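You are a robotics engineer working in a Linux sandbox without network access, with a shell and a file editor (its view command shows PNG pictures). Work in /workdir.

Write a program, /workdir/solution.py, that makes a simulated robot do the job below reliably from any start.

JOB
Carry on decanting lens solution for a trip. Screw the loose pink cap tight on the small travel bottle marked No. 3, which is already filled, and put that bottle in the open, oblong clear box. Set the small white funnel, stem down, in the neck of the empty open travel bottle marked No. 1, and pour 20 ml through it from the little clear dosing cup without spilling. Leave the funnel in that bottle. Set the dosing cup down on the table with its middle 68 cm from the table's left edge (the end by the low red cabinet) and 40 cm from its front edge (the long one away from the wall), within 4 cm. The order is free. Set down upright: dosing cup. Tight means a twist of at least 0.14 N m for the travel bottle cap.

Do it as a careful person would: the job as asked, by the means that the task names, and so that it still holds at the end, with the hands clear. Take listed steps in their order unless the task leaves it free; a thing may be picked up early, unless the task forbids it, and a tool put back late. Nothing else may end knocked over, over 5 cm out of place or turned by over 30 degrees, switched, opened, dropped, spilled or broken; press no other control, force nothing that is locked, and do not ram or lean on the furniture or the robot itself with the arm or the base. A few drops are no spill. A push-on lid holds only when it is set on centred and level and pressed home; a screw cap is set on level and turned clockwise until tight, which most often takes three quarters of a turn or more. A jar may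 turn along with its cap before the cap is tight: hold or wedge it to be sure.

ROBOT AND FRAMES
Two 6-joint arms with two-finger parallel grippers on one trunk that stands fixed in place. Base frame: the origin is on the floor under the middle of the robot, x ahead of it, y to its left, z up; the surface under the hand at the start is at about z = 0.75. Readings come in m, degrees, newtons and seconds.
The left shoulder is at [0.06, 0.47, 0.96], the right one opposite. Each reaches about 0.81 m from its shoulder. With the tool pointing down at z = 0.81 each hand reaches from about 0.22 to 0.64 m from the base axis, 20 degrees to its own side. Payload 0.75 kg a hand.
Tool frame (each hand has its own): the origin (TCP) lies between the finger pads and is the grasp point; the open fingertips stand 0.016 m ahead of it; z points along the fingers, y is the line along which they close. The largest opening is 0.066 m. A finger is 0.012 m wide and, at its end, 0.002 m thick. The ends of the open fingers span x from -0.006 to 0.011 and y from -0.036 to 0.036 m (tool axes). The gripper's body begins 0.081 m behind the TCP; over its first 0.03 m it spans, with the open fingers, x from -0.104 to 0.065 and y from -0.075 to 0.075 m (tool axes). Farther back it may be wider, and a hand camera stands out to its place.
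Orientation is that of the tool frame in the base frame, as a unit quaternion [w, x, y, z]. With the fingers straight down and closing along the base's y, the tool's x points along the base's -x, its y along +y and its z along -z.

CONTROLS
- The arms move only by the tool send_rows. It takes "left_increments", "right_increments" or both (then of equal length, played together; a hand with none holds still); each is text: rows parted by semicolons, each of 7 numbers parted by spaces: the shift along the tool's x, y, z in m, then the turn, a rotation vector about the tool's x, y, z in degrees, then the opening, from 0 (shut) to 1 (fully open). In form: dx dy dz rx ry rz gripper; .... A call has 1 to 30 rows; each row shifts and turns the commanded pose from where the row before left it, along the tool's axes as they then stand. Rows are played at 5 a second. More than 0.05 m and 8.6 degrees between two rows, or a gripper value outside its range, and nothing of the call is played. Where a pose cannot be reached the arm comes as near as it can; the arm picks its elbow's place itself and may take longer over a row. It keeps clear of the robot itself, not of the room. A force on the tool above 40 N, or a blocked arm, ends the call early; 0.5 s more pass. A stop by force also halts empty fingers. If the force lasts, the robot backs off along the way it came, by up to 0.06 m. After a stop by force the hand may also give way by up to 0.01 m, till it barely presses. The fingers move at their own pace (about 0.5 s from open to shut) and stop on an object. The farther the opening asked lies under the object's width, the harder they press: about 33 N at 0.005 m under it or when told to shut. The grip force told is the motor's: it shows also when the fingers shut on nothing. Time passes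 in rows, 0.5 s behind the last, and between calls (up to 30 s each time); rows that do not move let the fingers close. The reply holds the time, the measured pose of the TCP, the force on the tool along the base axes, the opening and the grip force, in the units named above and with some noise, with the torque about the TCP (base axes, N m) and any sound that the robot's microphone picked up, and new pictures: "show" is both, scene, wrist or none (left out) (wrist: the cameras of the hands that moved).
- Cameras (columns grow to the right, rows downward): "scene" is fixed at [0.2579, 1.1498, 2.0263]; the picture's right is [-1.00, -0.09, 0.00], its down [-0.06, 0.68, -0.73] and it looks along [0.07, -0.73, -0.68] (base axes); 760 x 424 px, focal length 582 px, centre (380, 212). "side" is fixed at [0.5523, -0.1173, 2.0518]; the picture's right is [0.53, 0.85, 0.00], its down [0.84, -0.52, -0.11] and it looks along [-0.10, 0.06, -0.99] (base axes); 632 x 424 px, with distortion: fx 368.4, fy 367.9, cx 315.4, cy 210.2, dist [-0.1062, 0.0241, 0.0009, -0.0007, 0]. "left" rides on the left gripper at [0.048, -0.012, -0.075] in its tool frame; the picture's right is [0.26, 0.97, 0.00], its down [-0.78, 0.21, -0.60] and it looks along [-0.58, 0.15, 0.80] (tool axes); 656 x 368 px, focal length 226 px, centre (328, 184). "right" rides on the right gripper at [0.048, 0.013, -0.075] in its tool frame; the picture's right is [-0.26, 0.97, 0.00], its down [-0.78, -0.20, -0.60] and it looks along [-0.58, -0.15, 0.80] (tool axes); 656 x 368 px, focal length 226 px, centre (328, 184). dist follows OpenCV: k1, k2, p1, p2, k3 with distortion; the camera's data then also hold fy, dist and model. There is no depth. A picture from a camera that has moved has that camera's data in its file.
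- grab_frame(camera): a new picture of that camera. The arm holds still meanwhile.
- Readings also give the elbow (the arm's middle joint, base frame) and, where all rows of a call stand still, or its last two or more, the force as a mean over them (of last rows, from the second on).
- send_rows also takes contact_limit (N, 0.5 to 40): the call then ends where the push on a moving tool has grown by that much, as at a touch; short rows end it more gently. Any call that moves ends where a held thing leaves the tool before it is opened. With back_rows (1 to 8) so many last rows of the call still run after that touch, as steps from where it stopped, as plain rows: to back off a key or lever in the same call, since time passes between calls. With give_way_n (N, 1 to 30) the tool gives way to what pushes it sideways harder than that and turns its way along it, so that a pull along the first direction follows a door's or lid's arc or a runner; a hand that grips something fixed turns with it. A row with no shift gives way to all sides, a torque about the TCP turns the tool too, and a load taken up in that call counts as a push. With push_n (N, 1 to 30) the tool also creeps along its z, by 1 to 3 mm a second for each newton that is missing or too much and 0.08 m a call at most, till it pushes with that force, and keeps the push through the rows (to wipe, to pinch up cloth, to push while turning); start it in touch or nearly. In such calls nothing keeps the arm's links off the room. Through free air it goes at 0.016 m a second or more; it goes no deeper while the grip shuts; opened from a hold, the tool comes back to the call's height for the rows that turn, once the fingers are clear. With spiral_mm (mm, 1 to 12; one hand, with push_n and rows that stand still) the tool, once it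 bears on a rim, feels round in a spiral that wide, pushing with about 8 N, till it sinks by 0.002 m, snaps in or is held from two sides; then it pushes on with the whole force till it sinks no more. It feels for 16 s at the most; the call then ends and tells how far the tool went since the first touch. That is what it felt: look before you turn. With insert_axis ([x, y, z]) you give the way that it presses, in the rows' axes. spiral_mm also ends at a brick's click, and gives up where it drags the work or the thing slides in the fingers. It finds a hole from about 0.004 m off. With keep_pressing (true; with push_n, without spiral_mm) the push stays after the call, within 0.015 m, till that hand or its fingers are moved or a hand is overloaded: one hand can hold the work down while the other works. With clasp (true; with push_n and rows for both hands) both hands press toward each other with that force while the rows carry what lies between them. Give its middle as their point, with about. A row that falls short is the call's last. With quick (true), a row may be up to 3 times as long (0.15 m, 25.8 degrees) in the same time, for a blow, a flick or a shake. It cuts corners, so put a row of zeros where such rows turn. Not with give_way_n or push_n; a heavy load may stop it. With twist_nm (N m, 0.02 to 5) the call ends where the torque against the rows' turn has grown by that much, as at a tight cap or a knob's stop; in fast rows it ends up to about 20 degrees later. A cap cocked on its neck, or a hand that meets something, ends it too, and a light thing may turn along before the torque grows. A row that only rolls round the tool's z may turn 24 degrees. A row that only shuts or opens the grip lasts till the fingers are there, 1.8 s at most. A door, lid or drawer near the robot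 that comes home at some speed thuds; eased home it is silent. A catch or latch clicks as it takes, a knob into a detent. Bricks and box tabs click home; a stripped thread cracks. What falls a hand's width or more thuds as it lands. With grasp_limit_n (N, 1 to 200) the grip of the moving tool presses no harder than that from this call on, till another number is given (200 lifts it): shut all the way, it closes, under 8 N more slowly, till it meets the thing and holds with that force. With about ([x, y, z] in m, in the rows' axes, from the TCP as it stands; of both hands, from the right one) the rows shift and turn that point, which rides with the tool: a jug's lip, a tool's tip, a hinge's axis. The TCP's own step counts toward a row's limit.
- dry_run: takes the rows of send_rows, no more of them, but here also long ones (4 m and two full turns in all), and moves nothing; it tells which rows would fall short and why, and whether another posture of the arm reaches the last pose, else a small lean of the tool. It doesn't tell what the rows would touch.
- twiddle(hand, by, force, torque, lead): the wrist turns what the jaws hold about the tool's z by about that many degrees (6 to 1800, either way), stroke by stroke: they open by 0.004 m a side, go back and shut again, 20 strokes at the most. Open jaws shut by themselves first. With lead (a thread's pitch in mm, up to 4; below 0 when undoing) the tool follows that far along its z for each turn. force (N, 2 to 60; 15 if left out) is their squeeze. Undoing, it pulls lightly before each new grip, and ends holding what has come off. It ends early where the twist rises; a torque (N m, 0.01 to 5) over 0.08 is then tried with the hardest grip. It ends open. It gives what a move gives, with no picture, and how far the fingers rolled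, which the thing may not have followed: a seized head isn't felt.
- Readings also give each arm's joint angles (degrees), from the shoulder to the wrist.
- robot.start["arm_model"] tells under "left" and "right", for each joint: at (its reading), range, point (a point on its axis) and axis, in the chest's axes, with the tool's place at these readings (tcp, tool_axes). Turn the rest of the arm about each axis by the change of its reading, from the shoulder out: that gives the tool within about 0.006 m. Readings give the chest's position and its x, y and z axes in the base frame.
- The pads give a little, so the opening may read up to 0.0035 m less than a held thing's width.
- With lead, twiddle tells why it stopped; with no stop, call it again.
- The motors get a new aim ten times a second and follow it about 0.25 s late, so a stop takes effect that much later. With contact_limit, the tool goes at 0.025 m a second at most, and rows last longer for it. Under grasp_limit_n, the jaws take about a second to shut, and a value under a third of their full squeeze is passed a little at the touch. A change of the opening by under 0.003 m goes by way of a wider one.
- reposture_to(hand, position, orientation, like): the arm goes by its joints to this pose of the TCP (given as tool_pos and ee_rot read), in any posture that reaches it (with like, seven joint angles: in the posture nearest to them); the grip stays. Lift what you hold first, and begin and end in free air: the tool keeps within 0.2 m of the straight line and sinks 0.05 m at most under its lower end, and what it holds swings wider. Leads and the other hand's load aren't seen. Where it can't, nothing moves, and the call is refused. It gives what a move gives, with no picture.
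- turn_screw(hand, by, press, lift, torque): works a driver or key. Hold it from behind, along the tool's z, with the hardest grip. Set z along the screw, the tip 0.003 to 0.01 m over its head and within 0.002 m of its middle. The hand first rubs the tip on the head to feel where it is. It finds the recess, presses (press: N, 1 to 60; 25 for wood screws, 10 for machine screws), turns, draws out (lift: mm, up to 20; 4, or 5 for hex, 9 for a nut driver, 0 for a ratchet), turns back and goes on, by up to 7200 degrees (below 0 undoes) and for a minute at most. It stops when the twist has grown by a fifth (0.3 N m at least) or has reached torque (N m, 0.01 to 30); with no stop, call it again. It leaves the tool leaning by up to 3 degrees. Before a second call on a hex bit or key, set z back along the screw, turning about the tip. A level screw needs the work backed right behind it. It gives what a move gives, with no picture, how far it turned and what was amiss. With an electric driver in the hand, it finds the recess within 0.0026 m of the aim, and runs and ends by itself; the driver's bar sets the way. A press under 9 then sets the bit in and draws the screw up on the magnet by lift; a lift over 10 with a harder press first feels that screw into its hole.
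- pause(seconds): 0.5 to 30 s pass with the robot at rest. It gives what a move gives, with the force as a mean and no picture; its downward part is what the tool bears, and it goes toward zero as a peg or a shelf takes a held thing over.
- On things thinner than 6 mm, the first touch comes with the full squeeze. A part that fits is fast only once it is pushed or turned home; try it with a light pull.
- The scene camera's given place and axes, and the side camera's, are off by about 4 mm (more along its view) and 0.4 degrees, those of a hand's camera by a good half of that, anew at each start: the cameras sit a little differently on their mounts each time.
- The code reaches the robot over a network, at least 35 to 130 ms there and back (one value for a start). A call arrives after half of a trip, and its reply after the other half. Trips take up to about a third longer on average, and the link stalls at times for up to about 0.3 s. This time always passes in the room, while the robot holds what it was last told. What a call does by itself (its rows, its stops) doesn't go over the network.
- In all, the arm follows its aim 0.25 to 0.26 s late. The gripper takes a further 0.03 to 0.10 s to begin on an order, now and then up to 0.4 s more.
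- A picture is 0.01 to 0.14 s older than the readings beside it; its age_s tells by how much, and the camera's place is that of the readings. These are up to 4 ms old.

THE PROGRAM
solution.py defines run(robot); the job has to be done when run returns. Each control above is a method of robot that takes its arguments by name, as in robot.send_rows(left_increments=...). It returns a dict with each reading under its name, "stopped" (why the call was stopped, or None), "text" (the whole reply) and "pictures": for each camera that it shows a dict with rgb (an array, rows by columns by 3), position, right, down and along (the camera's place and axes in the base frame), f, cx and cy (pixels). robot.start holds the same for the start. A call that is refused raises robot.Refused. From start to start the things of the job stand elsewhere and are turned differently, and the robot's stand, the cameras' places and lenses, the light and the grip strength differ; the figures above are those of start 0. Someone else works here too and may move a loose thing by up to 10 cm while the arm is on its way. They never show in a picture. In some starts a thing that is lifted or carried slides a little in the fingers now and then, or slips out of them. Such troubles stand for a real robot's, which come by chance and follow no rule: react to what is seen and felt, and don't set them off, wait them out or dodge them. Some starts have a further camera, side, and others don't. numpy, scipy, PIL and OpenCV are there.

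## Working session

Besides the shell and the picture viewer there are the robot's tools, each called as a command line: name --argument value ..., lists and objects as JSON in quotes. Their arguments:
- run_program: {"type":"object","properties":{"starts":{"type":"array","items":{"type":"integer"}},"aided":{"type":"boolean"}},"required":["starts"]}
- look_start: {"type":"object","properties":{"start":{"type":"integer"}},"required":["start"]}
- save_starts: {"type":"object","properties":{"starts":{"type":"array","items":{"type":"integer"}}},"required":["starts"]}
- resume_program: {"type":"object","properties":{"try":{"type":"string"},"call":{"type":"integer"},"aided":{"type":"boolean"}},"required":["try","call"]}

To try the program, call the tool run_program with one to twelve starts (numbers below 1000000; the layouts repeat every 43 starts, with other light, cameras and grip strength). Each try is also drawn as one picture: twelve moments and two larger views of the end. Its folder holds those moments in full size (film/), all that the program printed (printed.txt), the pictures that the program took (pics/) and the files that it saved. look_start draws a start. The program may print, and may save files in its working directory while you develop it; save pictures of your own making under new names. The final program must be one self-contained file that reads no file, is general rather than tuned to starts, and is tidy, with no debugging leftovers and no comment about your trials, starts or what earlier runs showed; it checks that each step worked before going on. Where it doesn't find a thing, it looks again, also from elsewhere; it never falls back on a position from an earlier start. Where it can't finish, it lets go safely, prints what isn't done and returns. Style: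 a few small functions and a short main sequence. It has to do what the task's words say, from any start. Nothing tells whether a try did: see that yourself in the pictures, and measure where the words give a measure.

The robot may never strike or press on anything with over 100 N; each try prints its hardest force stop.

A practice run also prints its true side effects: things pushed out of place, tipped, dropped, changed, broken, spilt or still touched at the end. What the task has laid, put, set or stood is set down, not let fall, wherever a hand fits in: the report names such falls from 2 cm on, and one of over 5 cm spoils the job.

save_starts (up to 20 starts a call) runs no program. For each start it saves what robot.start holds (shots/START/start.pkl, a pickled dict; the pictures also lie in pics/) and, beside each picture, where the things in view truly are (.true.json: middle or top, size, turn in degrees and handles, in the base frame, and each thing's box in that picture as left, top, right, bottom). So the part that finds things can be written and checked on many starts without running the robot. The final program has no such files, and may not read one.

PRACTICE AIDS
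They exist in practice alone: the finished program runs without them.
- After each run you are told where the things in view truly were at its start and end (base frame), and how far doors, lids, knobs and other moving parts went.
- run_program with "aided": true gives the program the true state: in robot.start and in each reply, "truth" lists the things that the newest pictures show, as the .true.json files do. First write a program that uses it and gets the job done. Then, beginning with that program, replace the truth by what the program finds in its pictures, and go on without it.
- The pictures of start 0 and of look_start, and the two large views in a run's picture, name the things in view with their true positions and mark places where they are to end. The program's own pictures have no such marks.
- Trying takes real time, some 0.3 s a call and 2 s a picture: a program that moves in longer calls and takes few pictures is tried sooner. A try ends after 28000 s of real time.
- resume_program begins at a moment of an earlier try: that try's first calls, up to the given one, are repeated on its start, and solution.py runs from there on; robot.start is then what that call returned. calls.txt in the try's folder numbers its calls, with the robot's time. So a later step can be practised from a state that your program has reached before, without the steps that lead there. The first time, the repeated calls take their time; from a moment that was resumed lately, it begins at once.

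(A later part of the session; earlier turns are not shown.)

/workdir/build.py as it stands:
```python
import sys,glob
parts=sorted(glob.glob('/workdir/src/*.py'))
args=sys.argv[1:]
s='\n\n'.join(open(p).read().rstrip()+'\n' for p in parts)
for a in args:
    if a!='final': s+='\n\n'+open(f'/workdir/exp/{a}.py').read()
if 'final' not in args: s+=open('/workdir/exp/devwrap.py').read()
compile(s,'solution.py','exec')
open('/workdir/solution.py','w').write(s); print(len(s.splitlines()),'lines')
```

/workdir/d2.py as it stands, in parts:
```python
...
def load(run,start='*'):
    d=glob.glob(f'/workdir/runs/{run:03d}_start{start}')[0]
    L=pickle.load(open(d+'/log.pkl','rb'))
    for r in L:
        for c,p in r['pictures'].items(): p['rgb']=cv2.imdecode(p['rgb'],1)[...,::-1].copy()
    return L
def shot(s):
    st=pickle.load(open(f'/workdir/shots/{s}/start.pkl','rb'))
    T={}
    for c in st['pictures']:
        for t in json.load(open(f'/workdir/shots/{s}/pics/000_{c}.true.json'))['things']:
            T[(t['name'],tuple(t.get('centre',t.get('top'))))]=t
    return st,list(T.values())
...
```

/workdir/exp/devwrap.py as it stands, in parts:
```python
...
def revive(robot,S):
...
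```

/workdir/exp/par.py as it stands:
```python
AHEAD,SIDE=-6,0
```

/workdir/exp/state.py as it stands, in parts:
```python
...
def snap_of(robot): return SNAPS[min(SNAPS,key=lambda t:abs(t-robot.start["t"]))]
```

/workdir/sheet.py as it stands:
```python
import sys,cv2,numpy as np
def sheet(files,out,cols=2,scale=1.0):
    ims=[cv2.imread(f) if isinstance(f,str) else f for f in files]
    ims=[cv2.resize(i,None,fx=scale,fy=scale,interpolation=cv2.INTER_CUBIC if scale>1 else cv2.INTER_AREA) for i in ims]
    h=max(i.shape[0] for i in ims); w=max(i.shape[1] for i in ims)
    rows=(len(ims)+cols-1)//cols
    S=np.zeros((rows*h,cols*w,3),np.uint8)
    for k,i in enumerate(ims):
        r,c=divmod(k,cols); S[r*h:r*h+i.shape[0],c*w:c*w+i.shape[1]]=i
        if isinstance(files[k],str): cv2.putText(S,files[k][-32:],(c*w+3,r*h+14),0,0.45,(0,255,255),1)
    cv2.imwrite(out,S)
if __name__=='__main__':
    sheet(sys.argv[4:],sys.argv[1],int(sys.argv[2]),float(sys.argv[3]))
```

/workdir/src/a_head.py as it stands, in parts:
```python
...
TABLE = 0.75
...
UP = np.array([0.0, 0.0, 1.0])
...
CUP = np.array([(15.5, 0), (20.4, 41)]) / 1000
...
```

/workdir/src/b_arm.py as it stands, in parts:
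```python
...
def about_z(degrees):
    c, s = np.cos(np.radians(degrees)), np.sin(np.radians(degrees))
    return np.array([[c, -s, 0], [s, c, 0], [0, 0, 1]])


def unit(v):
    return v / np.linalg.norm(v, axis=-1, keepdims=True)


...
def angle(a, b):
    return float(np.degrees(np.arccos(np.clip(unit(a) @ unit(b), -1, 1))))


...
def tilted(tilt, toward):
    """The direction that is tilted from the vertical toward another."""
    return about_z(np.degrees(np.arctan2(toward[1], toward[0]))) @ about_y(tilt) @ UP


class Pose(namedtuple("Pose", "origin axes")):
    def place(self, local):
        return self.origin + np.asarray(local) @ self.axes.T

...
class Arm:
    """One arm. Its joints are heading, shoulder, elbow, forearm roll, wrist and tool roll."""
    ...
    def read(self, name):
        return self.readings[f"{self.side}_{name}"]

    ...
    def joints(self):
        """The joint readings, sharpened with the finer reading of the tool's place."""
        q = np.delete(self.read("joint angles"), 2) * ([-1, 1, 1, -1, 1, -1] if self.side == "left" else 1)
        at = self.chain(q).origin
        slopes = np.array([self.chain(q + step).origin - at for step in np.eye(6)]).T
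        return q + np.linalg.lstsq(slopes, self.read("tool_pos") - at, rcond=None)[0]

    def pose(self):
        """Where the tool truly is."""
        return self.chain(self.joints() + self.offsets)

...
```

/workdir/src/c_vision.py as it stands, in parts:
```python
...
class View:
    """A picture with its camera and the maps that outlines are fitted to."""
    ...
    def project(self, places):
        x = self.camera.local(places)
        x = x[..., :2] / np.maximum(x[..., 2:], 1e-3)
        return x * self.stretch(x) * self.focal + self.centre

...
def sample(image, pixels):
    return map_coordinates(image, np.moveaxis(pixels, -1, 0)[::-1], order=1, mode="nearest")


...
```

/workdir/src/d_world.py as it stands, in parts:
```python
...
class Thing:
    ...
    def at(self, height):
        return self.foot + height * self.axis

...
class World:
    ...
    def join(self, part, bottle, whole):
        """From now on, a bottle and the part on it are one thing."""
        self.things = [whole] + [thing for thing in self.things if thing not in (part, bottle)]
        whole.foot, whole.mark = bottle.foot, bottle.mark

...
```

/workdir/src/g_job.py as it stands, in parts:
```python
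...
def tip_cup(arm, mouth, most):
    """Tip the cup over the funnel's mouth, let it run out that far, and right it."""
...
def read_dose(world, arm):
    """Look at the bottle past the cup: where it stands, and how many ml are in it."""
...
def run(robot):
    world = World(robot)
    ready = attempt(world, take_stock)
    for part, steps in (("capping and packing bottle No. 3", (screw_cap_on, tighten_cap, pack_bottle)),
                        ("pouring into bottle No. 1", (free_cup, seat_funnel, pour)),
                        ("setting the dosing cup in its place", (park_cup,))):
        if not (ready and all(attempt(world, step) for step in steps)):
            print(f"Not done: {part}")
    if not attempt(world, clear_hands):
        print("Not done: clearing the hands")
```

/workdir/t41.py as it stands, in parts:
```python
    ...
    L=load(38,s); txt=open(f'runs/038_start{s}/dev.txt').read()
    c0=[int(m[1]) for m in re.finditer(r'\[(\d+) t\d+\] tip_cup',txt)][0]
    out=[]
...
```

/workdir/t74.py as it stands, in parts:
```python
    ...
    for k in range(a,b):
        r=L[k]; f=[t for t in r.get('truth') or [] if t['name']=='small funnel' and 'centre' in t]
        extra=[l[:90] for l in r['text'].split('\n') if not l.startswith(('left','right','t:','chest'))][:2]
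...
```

```bash
cd /workdir && ls runs/068_start37/pics | grep png | tr '\n' ' '; cat > t75.py <<'EOF'
import cv2,glob,sys,numpy as np
d=sys.argv[1]; a,b=int(sys.argv[2]),int(sys.argv[3])
fs=[f for f in sorted(glob.glob(d+'/pics/*.png')) if a<=int(f.split('/')[-1][:3])<=b and ('left' in f or 'right' in f)]
ims=[]
for f in fs[:20]:
    im=cv2.imread(f)[:260,150:500].copy(); cv2.putText(im,f.split('/')[-1][:-4],(3,14),0,0.5,(255,255,255),1); ims.append(im)
while len(ims)%4: ims.append(np.zeros_like(ims[0]))
cv2.imwrite('v.png',np.vstack([np.hstack(ims[i:i+4]) for i in range(0,len(ims),4)]))
EOF
python3 t75.py runs/068_start37 95 260
```

```text
000_left.png 000_right.png 000_scene.png 000_side.png 006_scene.png 007_side.png 009_left.png 012_left.png 014_left.png 019_right.png 022_right.png 024_right.png 027_right.png 030_right.png 035_left.png 038_left.png 040_left.png 045_right.png 051_left.png 056_left.png 059_left.png 062_left.png 065_left.png 070_right.png 074_right.png 078_right.png 080_right.png 082_right.png 085_right.png 089_right.png 093_left.png 096_left.png 099_left.png 113_left.png 118_right.png 123_left.png 127_right.png 130_right.png 133_scene.png 134_side.png 136_left.png 138_left.png 140_left.png 145_right.png 147_right.png 149_right.png 154_left.png 156_left.png 159_left.png 167_left.png 172_left.png 178_left.png 182_left.png 185_left.png 193_left.png 199_left.png 201_left.png 246_left.png 254_left.png 272_right.png 279_left.png 286_left.png 291_right.png 294_right.png 301_right.png 304_right.png 308_right.png 316_right.png 318_right.png 320_right.png 324_right.png 331_right.png 333_right.png 335_right.png 380_right.png 382_right.png 404_right.png 412_right.png 414_right.png 417_right.png 424_right.png 426_right.png 442_right.png 457_right.png 473_right.png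 476_right.png 482_right.png 
```

View /workdir/v.png

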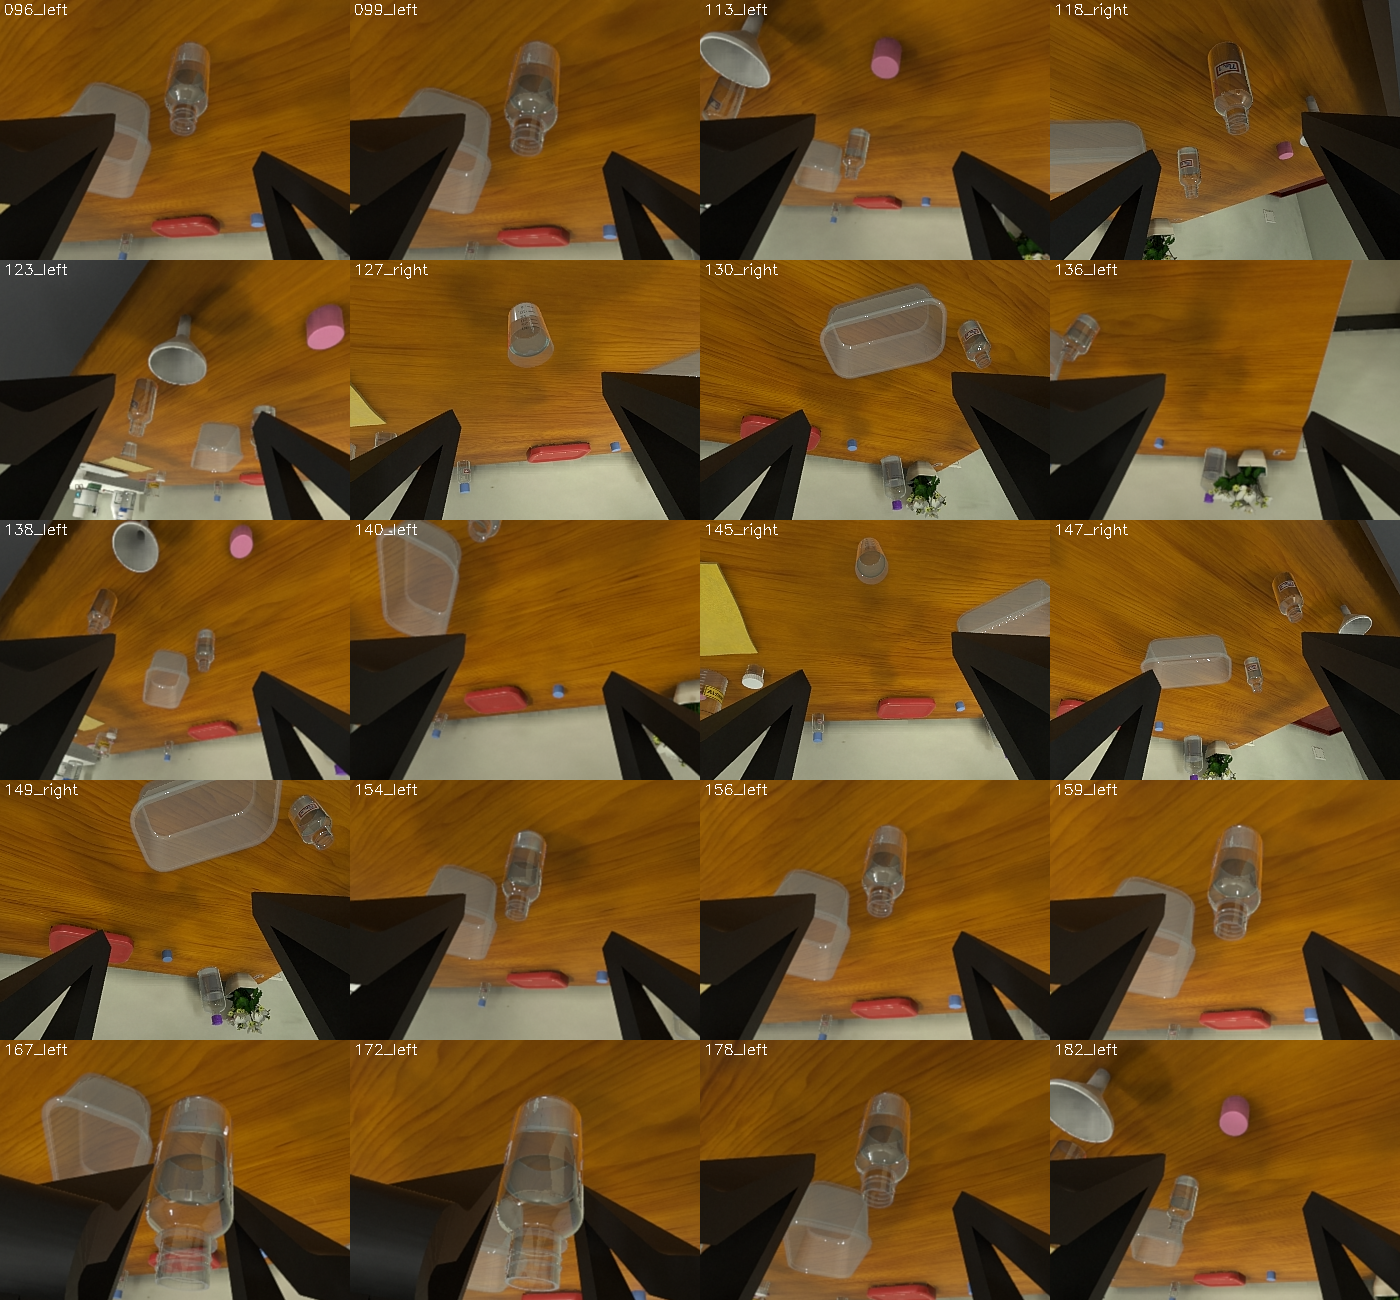

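```bash
cd /workdir && sed -n '96,112p' runs/068_start37/calls.txt | tr '\n' '|'; python3 - <<'EOF'
import cv2,numpy as np
ims=[]
for n in ('096_left','156_left','172_left','412_right','426_right','442_right','457_right','473_right'):
    im=cv2.imread(f'runs/068_start37/pics/{n}.png'); im=cv2.convertScaleAbs(im,alpha=1.3); cv2.putText(im,n,(3,14),0,0.5,(255,255,255),1); ims.append(im)
cv2.imwrite('v.png',np.vstack([np.hstack(ims[i:i+2]) for i in range(0,8,2)]))
EOF
```

```text
96 230.6 s send_rows|97 231.3 s send_rows|98 232.3 s reposture_to|99 236.7 s send_rows|100 240.8 s send_rows|101 241.5 s send_rows|102 245.1 s send_rows|103 245.9 s send_rows|104 246.8 s reposture_to|105 250.4 s send_rows|106 250.4 s grab_frame|107 250.5 s grab_frame|108 253.1 s send_rows|109 253.9 s send_rows|110 256.3 s send_rows|111 257.0 s send_rows|112 259.6 s send_rows|
```

View /workdir/v.png

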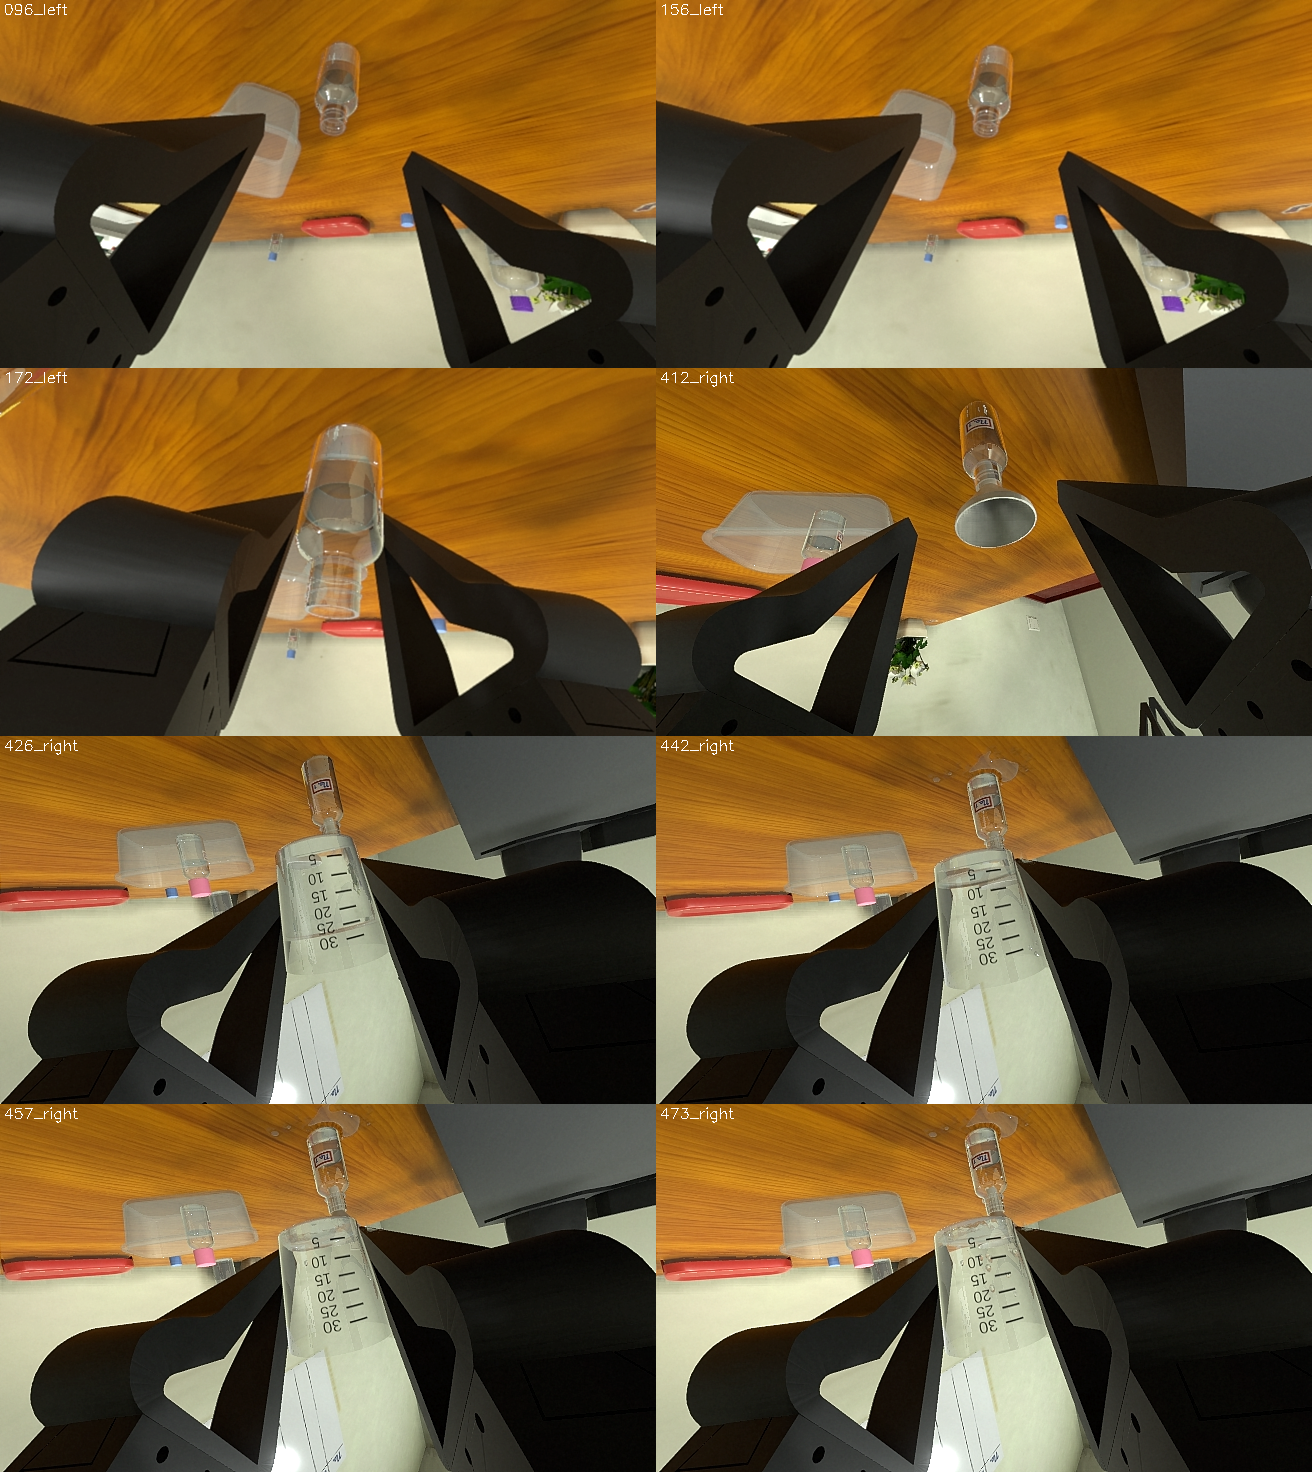

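```bash
cd /workdir && cat state.py | cut -c1-220 | head -30; sed -n '/def snapshot/,$p' exp/devwrap.py | cut -c1-220 | head -50; ls -t exp | head -40 | tr '\n' ' '; grep -n "tip_cup\| pour" runs/066_start{65,68,72,73,86}/dev.txt | cut -c1-80; grep -n "ahead" src_v0/*.py src_v1/*.py src_bak7/*.py | cut -c1-200
```

```text
import sys,pickle,glob
S={}; A=sys.argv[1:]
for run,start,n in zip(A[::3],A[1::3],A[2::3]):
    d=glob.glob(f'/workdir/runs/{int(run):03d}_start{start}')[0]
    L=pickle.load(open(d+'/log.pkl','rb')); n=int(n)
    first=sum(1 for _ in open(d+'/calls.txt'))-(len(L)-1)
    S[L[n-first]['t']]=L[n-first]['world']; print(d,first,L[n-first]['call'],L[n-first]['t'])
open('/workdir/exp/state.py','w').write('SNAPS='+repr(S)+'\ndef snap_of(robot): return SNAPS[min(SNAPS,key=lambda t:abs(t-robot.start["t"]))]\n')
def snapshot(w):
    marks={}
    def mk(m): return None if m is None else marks.setdefault(id(m),(len(marks),m.guess.tolist(),m.xy.tolist()))[0]
    names=('cap','full','empty','funnel','cup','capped','funnelled'); nm={id(getattr(w,n)):n for n in names}
    return dict(things=[nm[id(t)] for t in w.things],feet={n:(None if getattr(w,n).foot is None else getattr(w,n).foot.tolist(),mk(getattr(w,n).mark)) for n in names},
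      box=None if w.box is None else w.box.tolist(),corner=None if w.corner is None else w.corner.tolist(),bare=None if w.bare is None else cv2.imencode('.png',w.bare.astype(np.uint8))[1].tobytes(),
      sightings=[(s.arm.side,s.joints.tolist(),mk(s.mark),s.seen[0].tolist(),float(s.seen[1])) for s in w.sightings],marks=sorted(marks.values()),
      arms={a.side:dict(offsets=a.offsets.tolist(),camera=[a.camera.origin.tolist(),a.camera.axes.tolist()],aim=a.aim.tolist(),opening=a.opening,gap=a.gap,up=a.up.tolist(),roll=None if a.roll is None else float(a.roll),s
         load=a.load and (nm[id(a.load.thing)],a.load.foot.tolist(),a.load.up.tolist())) for a in w.arms},cams=list(w.robot.start['pictures']))
def revive(robot,S):
    dummy=dict(position=[0,0,0],right=[1,0,0],down=[0,1,0],along=[0,0,1])
    robot.start=dict(robot.start,pictures={c:dummy for c in S['cams']}); w=World(robot); marks=[]
    for _,g,xy in S['marks']: marks.append(Mark(g)); marks[-1].xy=np.array(xy)
    for n,(f,m) in S['feet'].items(): t=getattr(w,n); t.foot=f and np.array(f); t.mark=None if m is None else marks[m]
    w.things=[getattr(w,n) for n in S['things']]; w.box=S['box'] and np.array(S['box']); w.corner=S['corner'] and np.array(S['corner'])
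    w.bare=S['bare'] and cv2.imdecode(np.frombuffer(S['bare'],np.uint8),0)>0
    w.sightings=[Sighting(getattr(w,a),np.array(q),marks[m],(np.array(p),h)) for a,q,m,p,h in S['sightings']]
    for a in w.arms:
        d=S['arms'][a.side]; a.offsets,a.aim,a.up=(np.array(d[k]) for k in ('offsets','aim','up')); a.camera=Pose(*map(np.array,d['camera']))
        a.gap=d.get('gap'); a.opening,a.roll,a.synced=d['opening'],d['roll'],d['synced']; a.load=d['load'] and Load(getattr(w,d['load'][0]),*map(np.array,d['load'][1:]))
        a.forget_aim()
    return w
def dump():
    pickle.dump(LOG,open('log.pkl','wb'))
    F=STATE.get('fits',[])
    for k in range(0,len(F),24):
        f=F[k:k+24]; f=f+[np.zeros_like(f[0])]*(-len(f)%6)
        cv2.imwrite(f'fits{k//24}.jpg',cv2.resize(np.vstack([np.hstack(f[i:i+6]) for i in range(0,len(f),6)]),None,fx=.8,fy=.8,interpolation=cv2.INTER_AREA))
_init=World.__init__
def _winit(s,robot):
    _init(s,robot); STATE['world']=s
World.__init__=_winit
def restore(robot,arms):
    pics=robot.start.setdefault('pictures',{}) or {}
    dummy=dict(position=[0,0,0],right=[1,0,0],down=[0,1,0],along=[0,0,1])
    robot.start=dict(robot.start,pictures={'left':dummy,'right':dummy,**pics})
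    w=World(robot)
    for a in w.arms:
        d=arms.get(a.side,{})
        for k,v in d.items(): setattr(a,k,Pose(np.array(v[0]),np.array(v[1])) if k=='camera' else v if k=='opening' else np.array(v))
    return w
_run=run
def run(robot):
    try: _run(Logged(robot))
    except Trouble: pass
    except Exception: print(traceback.format_exc()[-900:])
    finally: dump()
hooks.py par.py e21.py e20.py state.py e19.py e18.py e17.py e16.py devwrap.py e15.py e14.py e13.py e12.py common.py e11.py score.py e10.py e9.py e8.py e7.py e6.py e5.py e4.py e3.py fit1.py lib0.py e2.py arm1.py fit0.py kin.py e1.py runs/066_start65/dev.txt:83:[380 t759] pour 
runs/066_start65/dev.txt:92:[394 t794] tip_cup 70
runs/066_start68/dev.txt:54:[240 t532] pour 
runs/066_start68/dev.txt:63:[254 t564] tip_cup 70
runs/066_start72/dev.txt:54:[240 t514] pour 
runs/066_start72/dev.txt:63:[256 t553] tip_cup 70
runs/066_start72/dev.txt:67:[269 t605] tip_cup 72
runs/066_start73/dev.txt:74:[288 t620] pour 
runs/066_start73/dev.txt:83:[302 t653] tip_cup 70
runs/066_start86/dev.txt:54:[225 t509] pour 
runs/066_start86/dev.txt:63:[239 t543] tip_cup 70
src_v0/b_arm.py:180:        """Go through postures, aiming as far ahead of each joint as its friction needs."""
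src_v1/b_arm.py:189:        """Go through postures, aiming as far ahead of each joint as its friction needs."""
src_bak7/b_arm.py:194:        """Go through postures, aiming as far ahead of each joint as its friction needs."""
src_bak7/g_job.py:130:    downhill, ahead = (v / max(np.linalg.norm(v), 0.3) for v in (load.up * (up @ load.up) - up, load.up - up * (up @ load.up)))
src_bak7/g_job.py:132:    return up, lip - 0.005 * ahead - np.interp(tip, [0, 20, 35, 55, 80], [0.06, 0.05, 0.035, 0.026, 0.02]) * up
```

```bash
cd /workdir && cat > t76.py <<'EOF'
from d2 import *
import re
for p in sorted(glob.glob('runs/06[56]_start*/dev.txt'))[:24]:
    txt=open(p).read(); m=re.search(r'\[(\d+) t\d+\] tip_cup',txt); c=int(m[1])
    L=pickle.load(open(p.replace('dev.txt','log.pkl'),'rb')); side=list(L[c]['pictures'])[0]; out=[]
    for k in range(c+1,c+16):
        r=L[k]; T={t['name']:t for t in r['truth'] if 'centre' in t}
        if 'dosing cup' not in T or 'small funnel' not in T: continue
        cup=T['dosing cup']
        if not out and p.endswith('47/dev.txt') and k==c+1: print(cup)
        if cup['tilt']<38: continue
        d=r['arms'][side]; a=Arm.__new__(Arm); a.side=side; a.readings=r; a.shoulder=np.array([0.06,0.47 if side=='left' else -0.47,0.96]); a.offsets=np.array(d['offsets'])
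        ld=r['world']['arms'][side]['load']; ax=a.pose().axes@np.array(ld[2]); ah=unit(ax*[1,1,0]); ax=tilted(cup['tilt'],ah)
        lip=np.array(cup['centre'])+0.0205*ax+0.0204*unit(ax*(ax@UP)-UP); mouth=np.array(T['small funnel']['centre'])+0.028*UP
        e=lip-mouth; out.append('%d:%d,%d,%d'%(cup['tilt'],1e3*e@ah,1e3*e@np.cross(UP,ah),1e3*e[2]))
    print(p[5:-8],side[0],' '.join(out[:5]))
EOF
python3 t76.py | cut -c1-250
python3 state.py 66 86 239
cat > exp/e22.py <<'EOF'
def tipped(load, tip):
    steep = load.up[2] ** 2
    up = about_z(np.degrees(np.arccos(np.clip((np.cos(np.radians(tip)) - steep) / (1 - steep), -1, 1)))) @ load.up
    downhill, ahead = (v / max(np.linalg.norm(v), 0.3) for v in (load.up * (up @ load.up) - up, load.up - up * (up @ load.up)))
    lip = load.foot + CUP[-1, 1] * load.up + CUP[-1, 0] * downhill
    return up, lip - OFF * ahead - np.interp(tip, [0, 20, 35, 55, 80], [0.06, 0.05, 0.035, 0.026, 0.02]) * up
def run(robot):
    w=revive(robot,snap_of(robot)); arm=[a for a in w.arms if a.load][0]
    tip_cup(arm,w.funnelled.at(w.funnelled.height),70); print('OFF',OFF,'dose %.1f'%read_dose(w,arm))
EOF
echo "OFF=0.015" > exp/par.py; python3 build.py common state par e22
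```

```text
{'name': 'dosing cup', 'centre': [0.287, 0.07, 0.895], 'size': [0.041, 0.041, 0.042], 'yaw': -122.0, 'tilt': 1, 'foot_top_z': [0.873, 0.916]}
065_start47 r 46:4,3,26 58:6,2,22 70:6,1,18 70:6,1,19 55:5,2,22
065_start48 l 45:2,1,27 57:2,1,20 70:3,1,16 70:3,1,18 54:4,3,16
065_start49 r 45:0,5,27 57:0,6,22 70:-1,5,20 70:0,4,21 55:0,6,25
065_start55 r 46:1,4,25 59:7,3,24 71:0,5,19 71:0,4,20 56:1,6,26
065_start57 r 46:5,4,25 58:6,3,24 70:7,3,20 70:6,2,21 55:4,5,25
065_start58 r 44:13,-1,20 56:5,-1,17 68:6,-1,15 68:6,-2,16 54:7,-2,19
065_start60 r 45:3,3,26 57:3,4,21 69:3,4,18 69:3,3,19 54:4,4,21
065_start61 r 48:4,2,27 60:2,4,19 72:3,3,16 73:2,2,18 57:4,3,29
065_start62 r 46:4,-1,26 58:3,-3,22 70:4,-2,16 70:3,-2,17 55:6,-2,28
065_start63 r 45:2,1,26 57:2,3,21 70:3,3,17 70:3,3,17 54:4,4,20
065_start64 r 45:4,-1,29 57:3,1,22 69:4,0,20 69:3,-1,22 54:2,0,30
065_start67 r 45:5,4,27 57:6,4,22 70:6,4,17 70:6,3,19 55:6,5,25
066_start59 r 45:6,3,32 57:7,3,26 70:7,3,20 70:7,3,21 55:8,4,30
066_start61 r 48:2,3,25 61:2,4,21 73:2,4,18 74:2,2,19 58:2,3,26
066_start65 r 45:8,3,27 57:8,2,23 69:9,2,17 70:9,2,18 55:9,3,28
066_start68 r 45:3,1,25 58:3,0,19 70:2,0,14 70:3,0,16 54:4,1,20
066_start69 r 46:10,1,21 58:6,2,15 70:6,0,13 71:5,0,14 55:6,3,16
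066_start70 r 44:10,0,32 57:5,0,22 69:7,0,17 69:6,0,18 54:7,0,30
066_start71 r 45:5,2,27 57:5,0,25 69:5,1,19 70:4,1,19 54:4,3,26
066_start72 r 45:6,2,29 57:7,1,23 70:8,1,19 70:8,0,21 55:8,2,23
066_start73 r 46:3,3,26 59:3,3,21 71:2,2,17 71:3,1,19 56:2,2,31
066_start74 r 45:6,0,28 58:4,0,22 70:9,0,18 70:8,0,18 55:4,2,30
066_start86 r 46:3,1,27 58:5,0,24 70:4,1,18 70:4,1,19 55:3,2,28
066_start87 r 46:3,-1,29 58:4,0,22 71:0,0,21 71:0,0,22 55:4,2,29
/workdir/runs/066_start86 0 send_rows 542.6
1619 lines
```

resume_program --try "066_start86" --call 239 --aided true

```text
start 86: the program ran to its end; ended at 594 s after 16 calls; force stops 0; side effects: dosing cup is still touched; picture: runs/070_start86/film.png
truly, at the start (base frame, m): travel bottle middle [0.542, 0.259, 0.79], turned 51.0 degrees; travel box middle [0.586, -0.027, 0.78], turned 80.0 degrees; small funnel middle [0.454, 0.057, 0.778], turned 42.0 degrees; travel bottle middle [0.365, -0.044, 0.79], turned 59.0 degrees; dosing cup middle [0.443, -0.332, 0.771], turned -110.0 degrees; table top [0.615, -0.02, 0.75], turned -90.0 degrees; travel bottle cap middle [0.33, 0.19, 0.761], turned -90.0 degrees
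truly, at the end (base frame, m): travel bottle middle [0.597, 0.009, 0.794], turned -62.0 degrees; travel box middle [0.587, -0.023, 0.78], turned 86.0 degrees; small funnel middle [0.364, -0.043, 0.833], turned 30.0 degrees; travel bottle middle [0.364, -0.043, 0.79], turned 60.0 degrees; dosing cup middle [0.277, -0.167, 0.902], turned -76.0 degrees; table top [0.615, -0.02, 0.75], turned -90.0 degrees; travel bottle cap middle [0.597, 0.009, 0.827], turned -20.0 degrees
truly, parts that move: lens solution bottle flip lid turns from 0 (shut) to 150 (open) degrees: -0 at the start, -0 to -0 on the way, -0 at the end; kitchen scale tare button slides from 0 (shut) to 2 (open) mm: -0 at the start, -0 to -0 on the way, -0 at the end
OFF 0.015 dose 21.0
```

```bash
cd /workdir && echo "OFF=-0.007" > exp/par.py; python3 build.py common state par e22
```

```text
1619 lines
```

resume_program --try "066_start86" --call 239 --aided true

```text
start 86: the program ran to its end; ended at 594 s after 16 calls; force stops 0; side effects: dosing cup is still touched; something was spilt; picture: runs/071_start86/film.png
truly, at the start (base frame, m): travel bottle middle [0.542, 0.259, 0.79], turned 51.0 degrees; travel box middle [0.586, -0.027, 0.78], turned 80.0 degrees; small funnel middle [0.454, 0.057, 0.778], turned 42.0 degrees; travel bottle middle [0.365, -0.044, 0.79], turned 59.0 degrees; dosing cup middle [0.443, -0.332, 0.771], turned -110.0 degrees; table top [0.615, -0.02, 0.75], turned -90.0 degrees; travel bottle cap middle [0.33, 0.19, 0.761], turned -90.0 degrees
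truly, at the end (base frame, m): travel bottle middle [0.597, 0.009, 0.794], turned -62.0 degrees; travel box middle [0.587, -0.023, 0.78], turned 86.0 degrees; small funnel middle [0.364, -0.043, 0.833], turned 30.0 degrees; travel bottle middle [0.364, -0.043, 0.79], turned 60.0 degrees; dosing cup middle [0.277, -0.167, 0.901], turned -75.0 degrees; table top [0.615, -0.02, 0.75], turned -90.0 degrees; travel bottle cap middle [0.597, 0.009, 0.827], turned -20.0 degrees
OFF -0.007 dose 19.4
```

```bash
cd /workdir; python3 - <<'EOF'
import cv2,numpy as np,glob
ims=[]
for n in ('runs/068_start39/pics/006_scene.png',)+tuple(sorted(glob.glob('runs/068_start39/pics/*_[lr]*.png'))[-0:][26:31]):
    im=cv2.resize(cv2.imread(n),(656,368)); cv2.putText(im,n[-14:],(3,14),0,0.5,(255,255,255),1); ims.append(im)
cv2.imwrite('v.png',np.vstack([np.hstack(ims[i:i+2]) for i in range(0,6,2)]))
EOF
ls runs/068_start39/pics | grep png | tr '\n' ' ' | cut -c1-900
```

```text
000_left.png 000_right.png 000_scene.png 000_side.png 006_scene.png 007_side.png 009_left.png 012_left.png 014_left.png 020_right.png 022_right.png 025_right.png 030_left.png 033_left.png 035_left.png 040_right.png 046_left.png 048_left.png 052_left.png 056_left.png 060_left.png 062_left.png 065_left.png 071_right.png 075_right.png 078_right.png 080_right.png 082_right.png 090_left.png 095_right.png 097_right.png 100_scene.png 101_side.png 105_left.png 107_left.png 110_left.png 112_left.png 117_right.png 122_left.png 124_left.png 128_left.png 130_left.png 132_left.png 135_left.png 140_right.png 144_right.png 147_right.png 149_right.png 151_right.png 158_left.png 162_right.png 164_right.png 168_scene.png 169_side.png 173_left.png 175_left.png 177_left.png 180_left.png 184_right.png 188_left.png 191_left.png 194_left.png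 197_left.png 199_left.png 201_left.png 207_right.png 210_right.png 21
```

View /workdir/v.png

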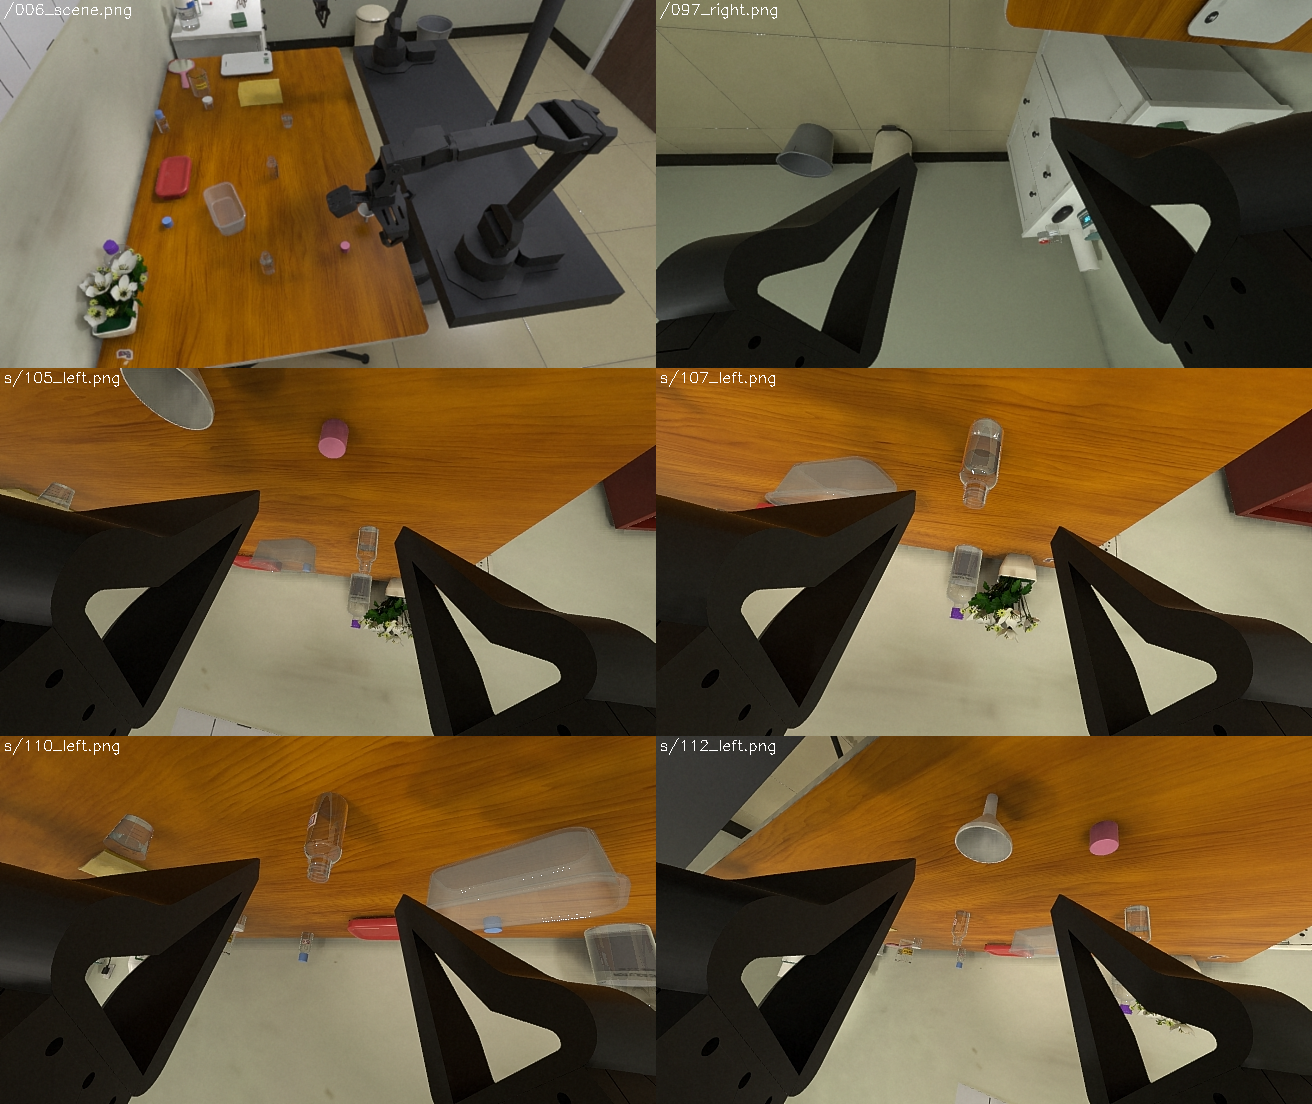

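```bash
cd /workdir && echo "OFF=0.022" > exp/par.py; python3 build.py common state par e22
```

```text
1619 lines
```

resume_program --try "066_start86" --call 239 --aided true

```text
start 86: the program ran to its end; ended at 595 s after 16 calls; force stops 0; side effects: spilled 6 ml or g; dosing cup is still touched; something was spilt; picture: runs/072_start86/film.png
truly, at the start (base frame, m): travel bottle middle [0.542, 0.259, 0.79], turned 51.0 degrees; travel box middle [0.586, -0.027, 0.78], turned 80.0 degrees; small funnel middle [0.454, 0.057, 0.778], turned 42.0 degrees; travel bottle middle [0.365, -0.044, 0.79], turned 59.0 degrees; dosing cup middle [0.443, -0.332, 0.771], turned -110.0 degrees; table top [0.615, -0.02, 0.75], turned -90.0 degrees; travel bottle cap middle [0.33, 0.19, 0.761], turned -90.0 degrees
truly, at the end (base frame, m): travel bottle middle [0.597, 0.009, 0.794], turned -62.0 degrees; travel box middle [0.587, -0.023, 0.78], turned 86.0 degrees; small funnel middle [0.364, -0.043, 0.833], turned 30.0 degrees; travel bottle middle [0.364, -0.043, 0.79], turned 60.0 degrees; dosing cup middle [0.277, -0.167, 0.9], turned -76.0 degrees; table top [0.615, -0.02, 0.75], turned -90.0 degrees; travel bottle cap middle [0.597, 0.009, 0.827], turned -20.0 degrees
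OFF 0.022 dose 15.8
```

```bash
cd /workdir; cat tplan.py | cut -c1-260 | head -70; ls shots | wc -l; python3 - <<'EOF'
from d2 import *
for s in (36,39,79,82,122,125,0,1):
    st,T=shot(s); t=[t for t in T if t['name']=='table'][0]
    print(s,{k:t[k] for k in t if k not in('name','box')},list(st['pictures']),np.round(st['pictures']['scene']['position'],2),np.round(st['left_tool_pos'],2),np.round(st['right_tool_pos'],2))
EOF
```

```text
exec(open("d2.py").read())
import time
A=pickle.load(open('layouts.pkl','rb')); L0=load(18,0)[0]
class R: start=L0
def world(P):
    w=World(R)
    for t,k in zip(w.things,('cap','b3','b1','funnel','cup')): t.stand(P[k])
    w.box=np.r_[P['box'],P['yaw']]; w.corner=P['cap']+[-.165,.26]; w.bare=(GRID[...,0]<P['cap'][0]+0.38)&(GRID[...,1]>P['cap'][1]-0.68)&(GRID[...,1]<P['cap'][1]+0.25)
    for a in w.arms: a.aim[5]=0
    return w
def name(g): return '%s%.0f%s'%(g.arm.side[0],angle(g.up,-UP),'' if not g.roll else '/%d'%g.roll)
OUT=[]
def pick(world,grip,thing):
    OUT.append(thing.name.split()[-1][:3]+':'+name(grip)); grip.arm.load=Load(thing,-thing.waist*grip.up,grip.up); grip.arm.at=thing.foot; thing.foot=None; grip.arm.roll=grip.roll
def set_down(world,arm,foot):
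    OUT.append('->%.0f'%(100*apart(arm.at,foot))); arm.load.thing.stand(foot); arm.load=None
World.sees=lambda *a,**k:True; check_box=lambda w:None; look_at=lambda *a,**k:None
Arm.view=lambda a:None
Arm.pose=lambda a:Pose(a.at,np.eye(3))
class Done(Exception): pass
_take=take
def take(*a):
    w.arm=_take(*a); raise Done
def upto(step):
  for w.least_bend in (50,44,38,32):
    try: return step(w)
    except Done: OUT.append('|'); return w.arm
    except NoRoom: OUT.append('RELAX')
  raise Trouble('none')
def plan(w):
    arm=upto(screw_cap_on); w.join(w.cap,w.full,w.capped); w.capped.foot=None; arm.load=Load(w.capped,0.083*UP,-UP); arm.at=np.array([.33,.12,1]); arm.roll=0
    arm=upto(pack_bottle); arm.load=None; w.things.remove(w.capped)
    upto(free_cup); arm=upto(seat_funnel); arm.load=None; w.join(w.funnel,w.empty,w.funnelled)
    b=w.funnelled; arm=upto(pour); arm.at=b.foot; rooms=[]
    for roll in (0,21,45,70,80):
        rooms.append(w.room(arm,arm.posture(b.at(b.height),*tipped(arm.load,roll)),0.035))
    OUT.append('room %.0f'%(1e3*min(rooms))); upto(park_cup)
if __name__=='__main__':
  for s,P in A.items():
    OUT.clear(); t0=time.time(); w=world(P)
    try: plan(w)
    except Trouble as e: OUT.append('TROUBLE '+str(e))
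    print(s,' '.join(OUT),'%.0fs'%(time.time()-t0))
39
36 {'top': [0.456, -0.484, 0.75], 'size': [0.86, 0.38], 'yaw': -135.0} ['scene', 'right', 'left', 'side'] [0.72 0.58 1.7 ] [0.4  0.47 1.04] [ 0.32 -0.41  1.13]
39 {'top': [0.665, 0.13, 0.75], 'size': [0.86, 0.38], 'yaw': -90.0} ['scene', 'right', 'left', 'side'] [0.51 0.91 1.67] [0.32 0.27 1.13] [ 0.35 -0.06  1.03]
79 {'top': [0.456, -0.484, 0.75], 'size': [0.86, 0.38], 'yaw': -135.0} ['scene', 'right', 'left', 'side'] [1.2  0.87 1.91] [ 0.29 -0.    1.03] [ 0.32 -0.46  1.06]
82 {'top': [0.665, 0.13, 0.75], 'size': [0.86, 0.38], 'yaw': -90.0} ['scene', 'right', 'left', 'side'] [ 0.79 -0.63  2.07] [0.35 0.32 1.09] [ 0.29 -0.01  1.08]
122 {'top': [0.456, -0.484, 0.75], 'size': [0.86, 0.38], 'yaw': -135.0} ['scene', 'right', 'left', 'side'] [1.25 0.12 1.61] [0.4  0.47 1.04] [ 0.34 -0.37  1.16]
125 {'top': [0.665, 0.13, 0.75], 'size': [0.86, 0.38], 'yaw': -90.0} ['scene', 'right', 'left', 'side'] [ 0.58 -0.7   1.6 ] [0.32 0.27 1.14] [ 0.29 -0.03  1.09]
0 {'top': [0.615, -0.02, 0.75], 'size': [0.86, 0.38], 'yaw': -90.0} ['scene', 'right', 'left', 'side'] [0.26 1.15 2.03] [0.32 0.72 1.06] [ 0.33 -0.13  1.04]
1 {'top': [0.565, -0.07, 0.75], 'size': [0.86, 0.38], 'yaw': -90.0} ['scene', 'right', 'left', 'side'] [ 0.69 -0.93  1.42] [0.35 0.05 1.03] [ 0.32 -0.27  1.08]
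```

```bash
cd /workdir && cat > t77.py <<'EOF'
from d2 import *
import re
for p in ['runs/065_start58','runs/066_start69','runs/066_start70','runs/065_start55','runs/066_start65','runs/066_start86']:
    txt=open(p+'/dev.txt').read(); c=int(re.search(r'\[(\d+) t\d+\] tip_cup',txt)[1])
    L=pickle.load(open(p+'/log.pkl','rb')); side=list(L[c]['pictures'])[0]; out=[]
    for k in range(c+3,c+12):
        r=L[k]; d=r['arms'][side]; a=Arm.__new__(Arm); a.side=side; a.readings=r; a.shoulder=np.array([0.06,0.47 if side=='left' else -0.47,0.96]); a.offsets=np.array(d['offsets'])
        ld=r['world']['arms'][side]['load']; P=a.pose(); ax=P.axes@np.array(ld[2]); ah=unit(ax*[1,1,0])
        lip=P.place(ld[1])+0.041*ax+0.0204*unit(ax*(ax@UP)-UP); e=lip-np.array(r['world']['feet']['funnelled'][0])-0.108*UP
        if angle(ax,UP)>15: out.append('%d:%d,%d,%d q%d/%d g%.1f t%.0f|'%(angle(ax,UP),1e3*e@ah,1e3*e@np.cross(UP,ah),1e3*e[2],a.joints()[3],a.joints()[4],1e3*r[side+'_finger_gap'],r['t']-L[c]['t']))
    print(p[5:],' '.join(out[:6]))
def woodmap(views):
    G=np.dstack([*np.mgrid[-1.6:1.6:0.01,-1.6:1.6:0.01],np.full((320,320),TABLE)])
    return sum(sample((2*v.wood-1)*v.free,v.project(G)) for v in views).astype(np.float32)
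ims=[]
for s in (0,1,36,39,82,122,125,5):
    st,T=shot(s); W=woodmap([View(st['pictures'][c]) for c in ('scene','side') if c in st['pictures']])
    ims.append(np.uint8(np.clip(128+60*W,0,255)))
    if s!=36 and s!=122:
        t=[t for t in T if t['name']=='table'][0]['top']; on=W>0.5
        xs=np.where(on.sum(1)>25)[0]*0.01-1.6; ys=np.where(on.sum(0)>12)[0]*0.01-1.6; print(s,xs[[0,-1]]-t[0],ys[[0,-1]]-t[1])
cv2.imwrite('v.png',np.vstack([np.hstack(ims[:4]),np.hstack(ims[4:])]))
EOF
python3 t77.py | cut -c1-260
```

```text
065_start58 20:4,0,47 q0/16 g33.0 t14| 33:4,0,34 q0/15 g33.0 t18| 44:5,0,26 q0/16 g33.0 t23| 57:4,0,20 q-1/16 g33.0 t28| 69:5,0,18 q0/17 g33.0 t33| 69:5,0,19 q0/17 g33.0 t36|
066_start69 20:5,0,46 q0/5 g33.7 t12| 33:4,0,38 q-1/4 g33.7 t17| 45:3,0,29 q-1/5 g33.7 t22| 57:5,0,24 q-1/5 g33.7 t28| 69:4,0,21 q-1/6 g33.7 t33| 70:4,0,22 q-2/6 g33.7 t37|
066_start70 20:4,0,48 q-2/-7 g32.3 t12| 33:4,0,37 q0/-8 g32.3 t17| 45:7,-1,35 q0/-9 g31.2 t22| 57:3,-1,26 q1/-9 g31.2 t27| 69:3,0,21 q-1/-7 g31.2 t33| 69:3,0,23 q0/-7 g31.2 t37|
065_start55 21:5,0,47 q0/-19 g31.2 t13| 33:4,0,37 q0/-20 g31.2 t17| 45:4,0,29 q0/-20 g31.2 t22| 57:10,0,27 q0/-19 g30.1 t27| 70:3,0,21 q2/-18 g30.1 t32| 70:3,0,21 q2/-18 g30.1 t35|
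066_start65 20:4,0,48 q0/-12 g33.6 t12| 32:3,0,39 q0/-14 g33.6 t16| 45:6,0,28 q0/-14 g33.6 t21| 57:4,0,24 q0/-13 g33.6 t26| 69:5,0,19 q0/-13 g33.6 t31| 69:5,0,20 q0/-13 g33.6 t34|
066_start86 20:4,0,47 q0/-11 g33.3 t13| 33:3,0,38 q0/-12 g33.3 t18| 45:4,0,28 q0/-12 g33.3 t23| 57:5,-1,25 q0/-12 g33.3 t27| 69:5,0,19 q0/-11 g33.3 t32| 69:5,0,20 q0/-11 g33.3 t36|
0 [-0.445  0.315] [-0.88  1.19]
1 [-0.435  0.325] [-0.88  0.84]
39 [-0.445  0.315] [-0.88  1.23]
82 [-0.455  0.315] [-0.88  1.04]
125 [-0.445  0.315] [-0.88  0.98]
5 [-0.445  0.325] [-0.89  1.04]
```

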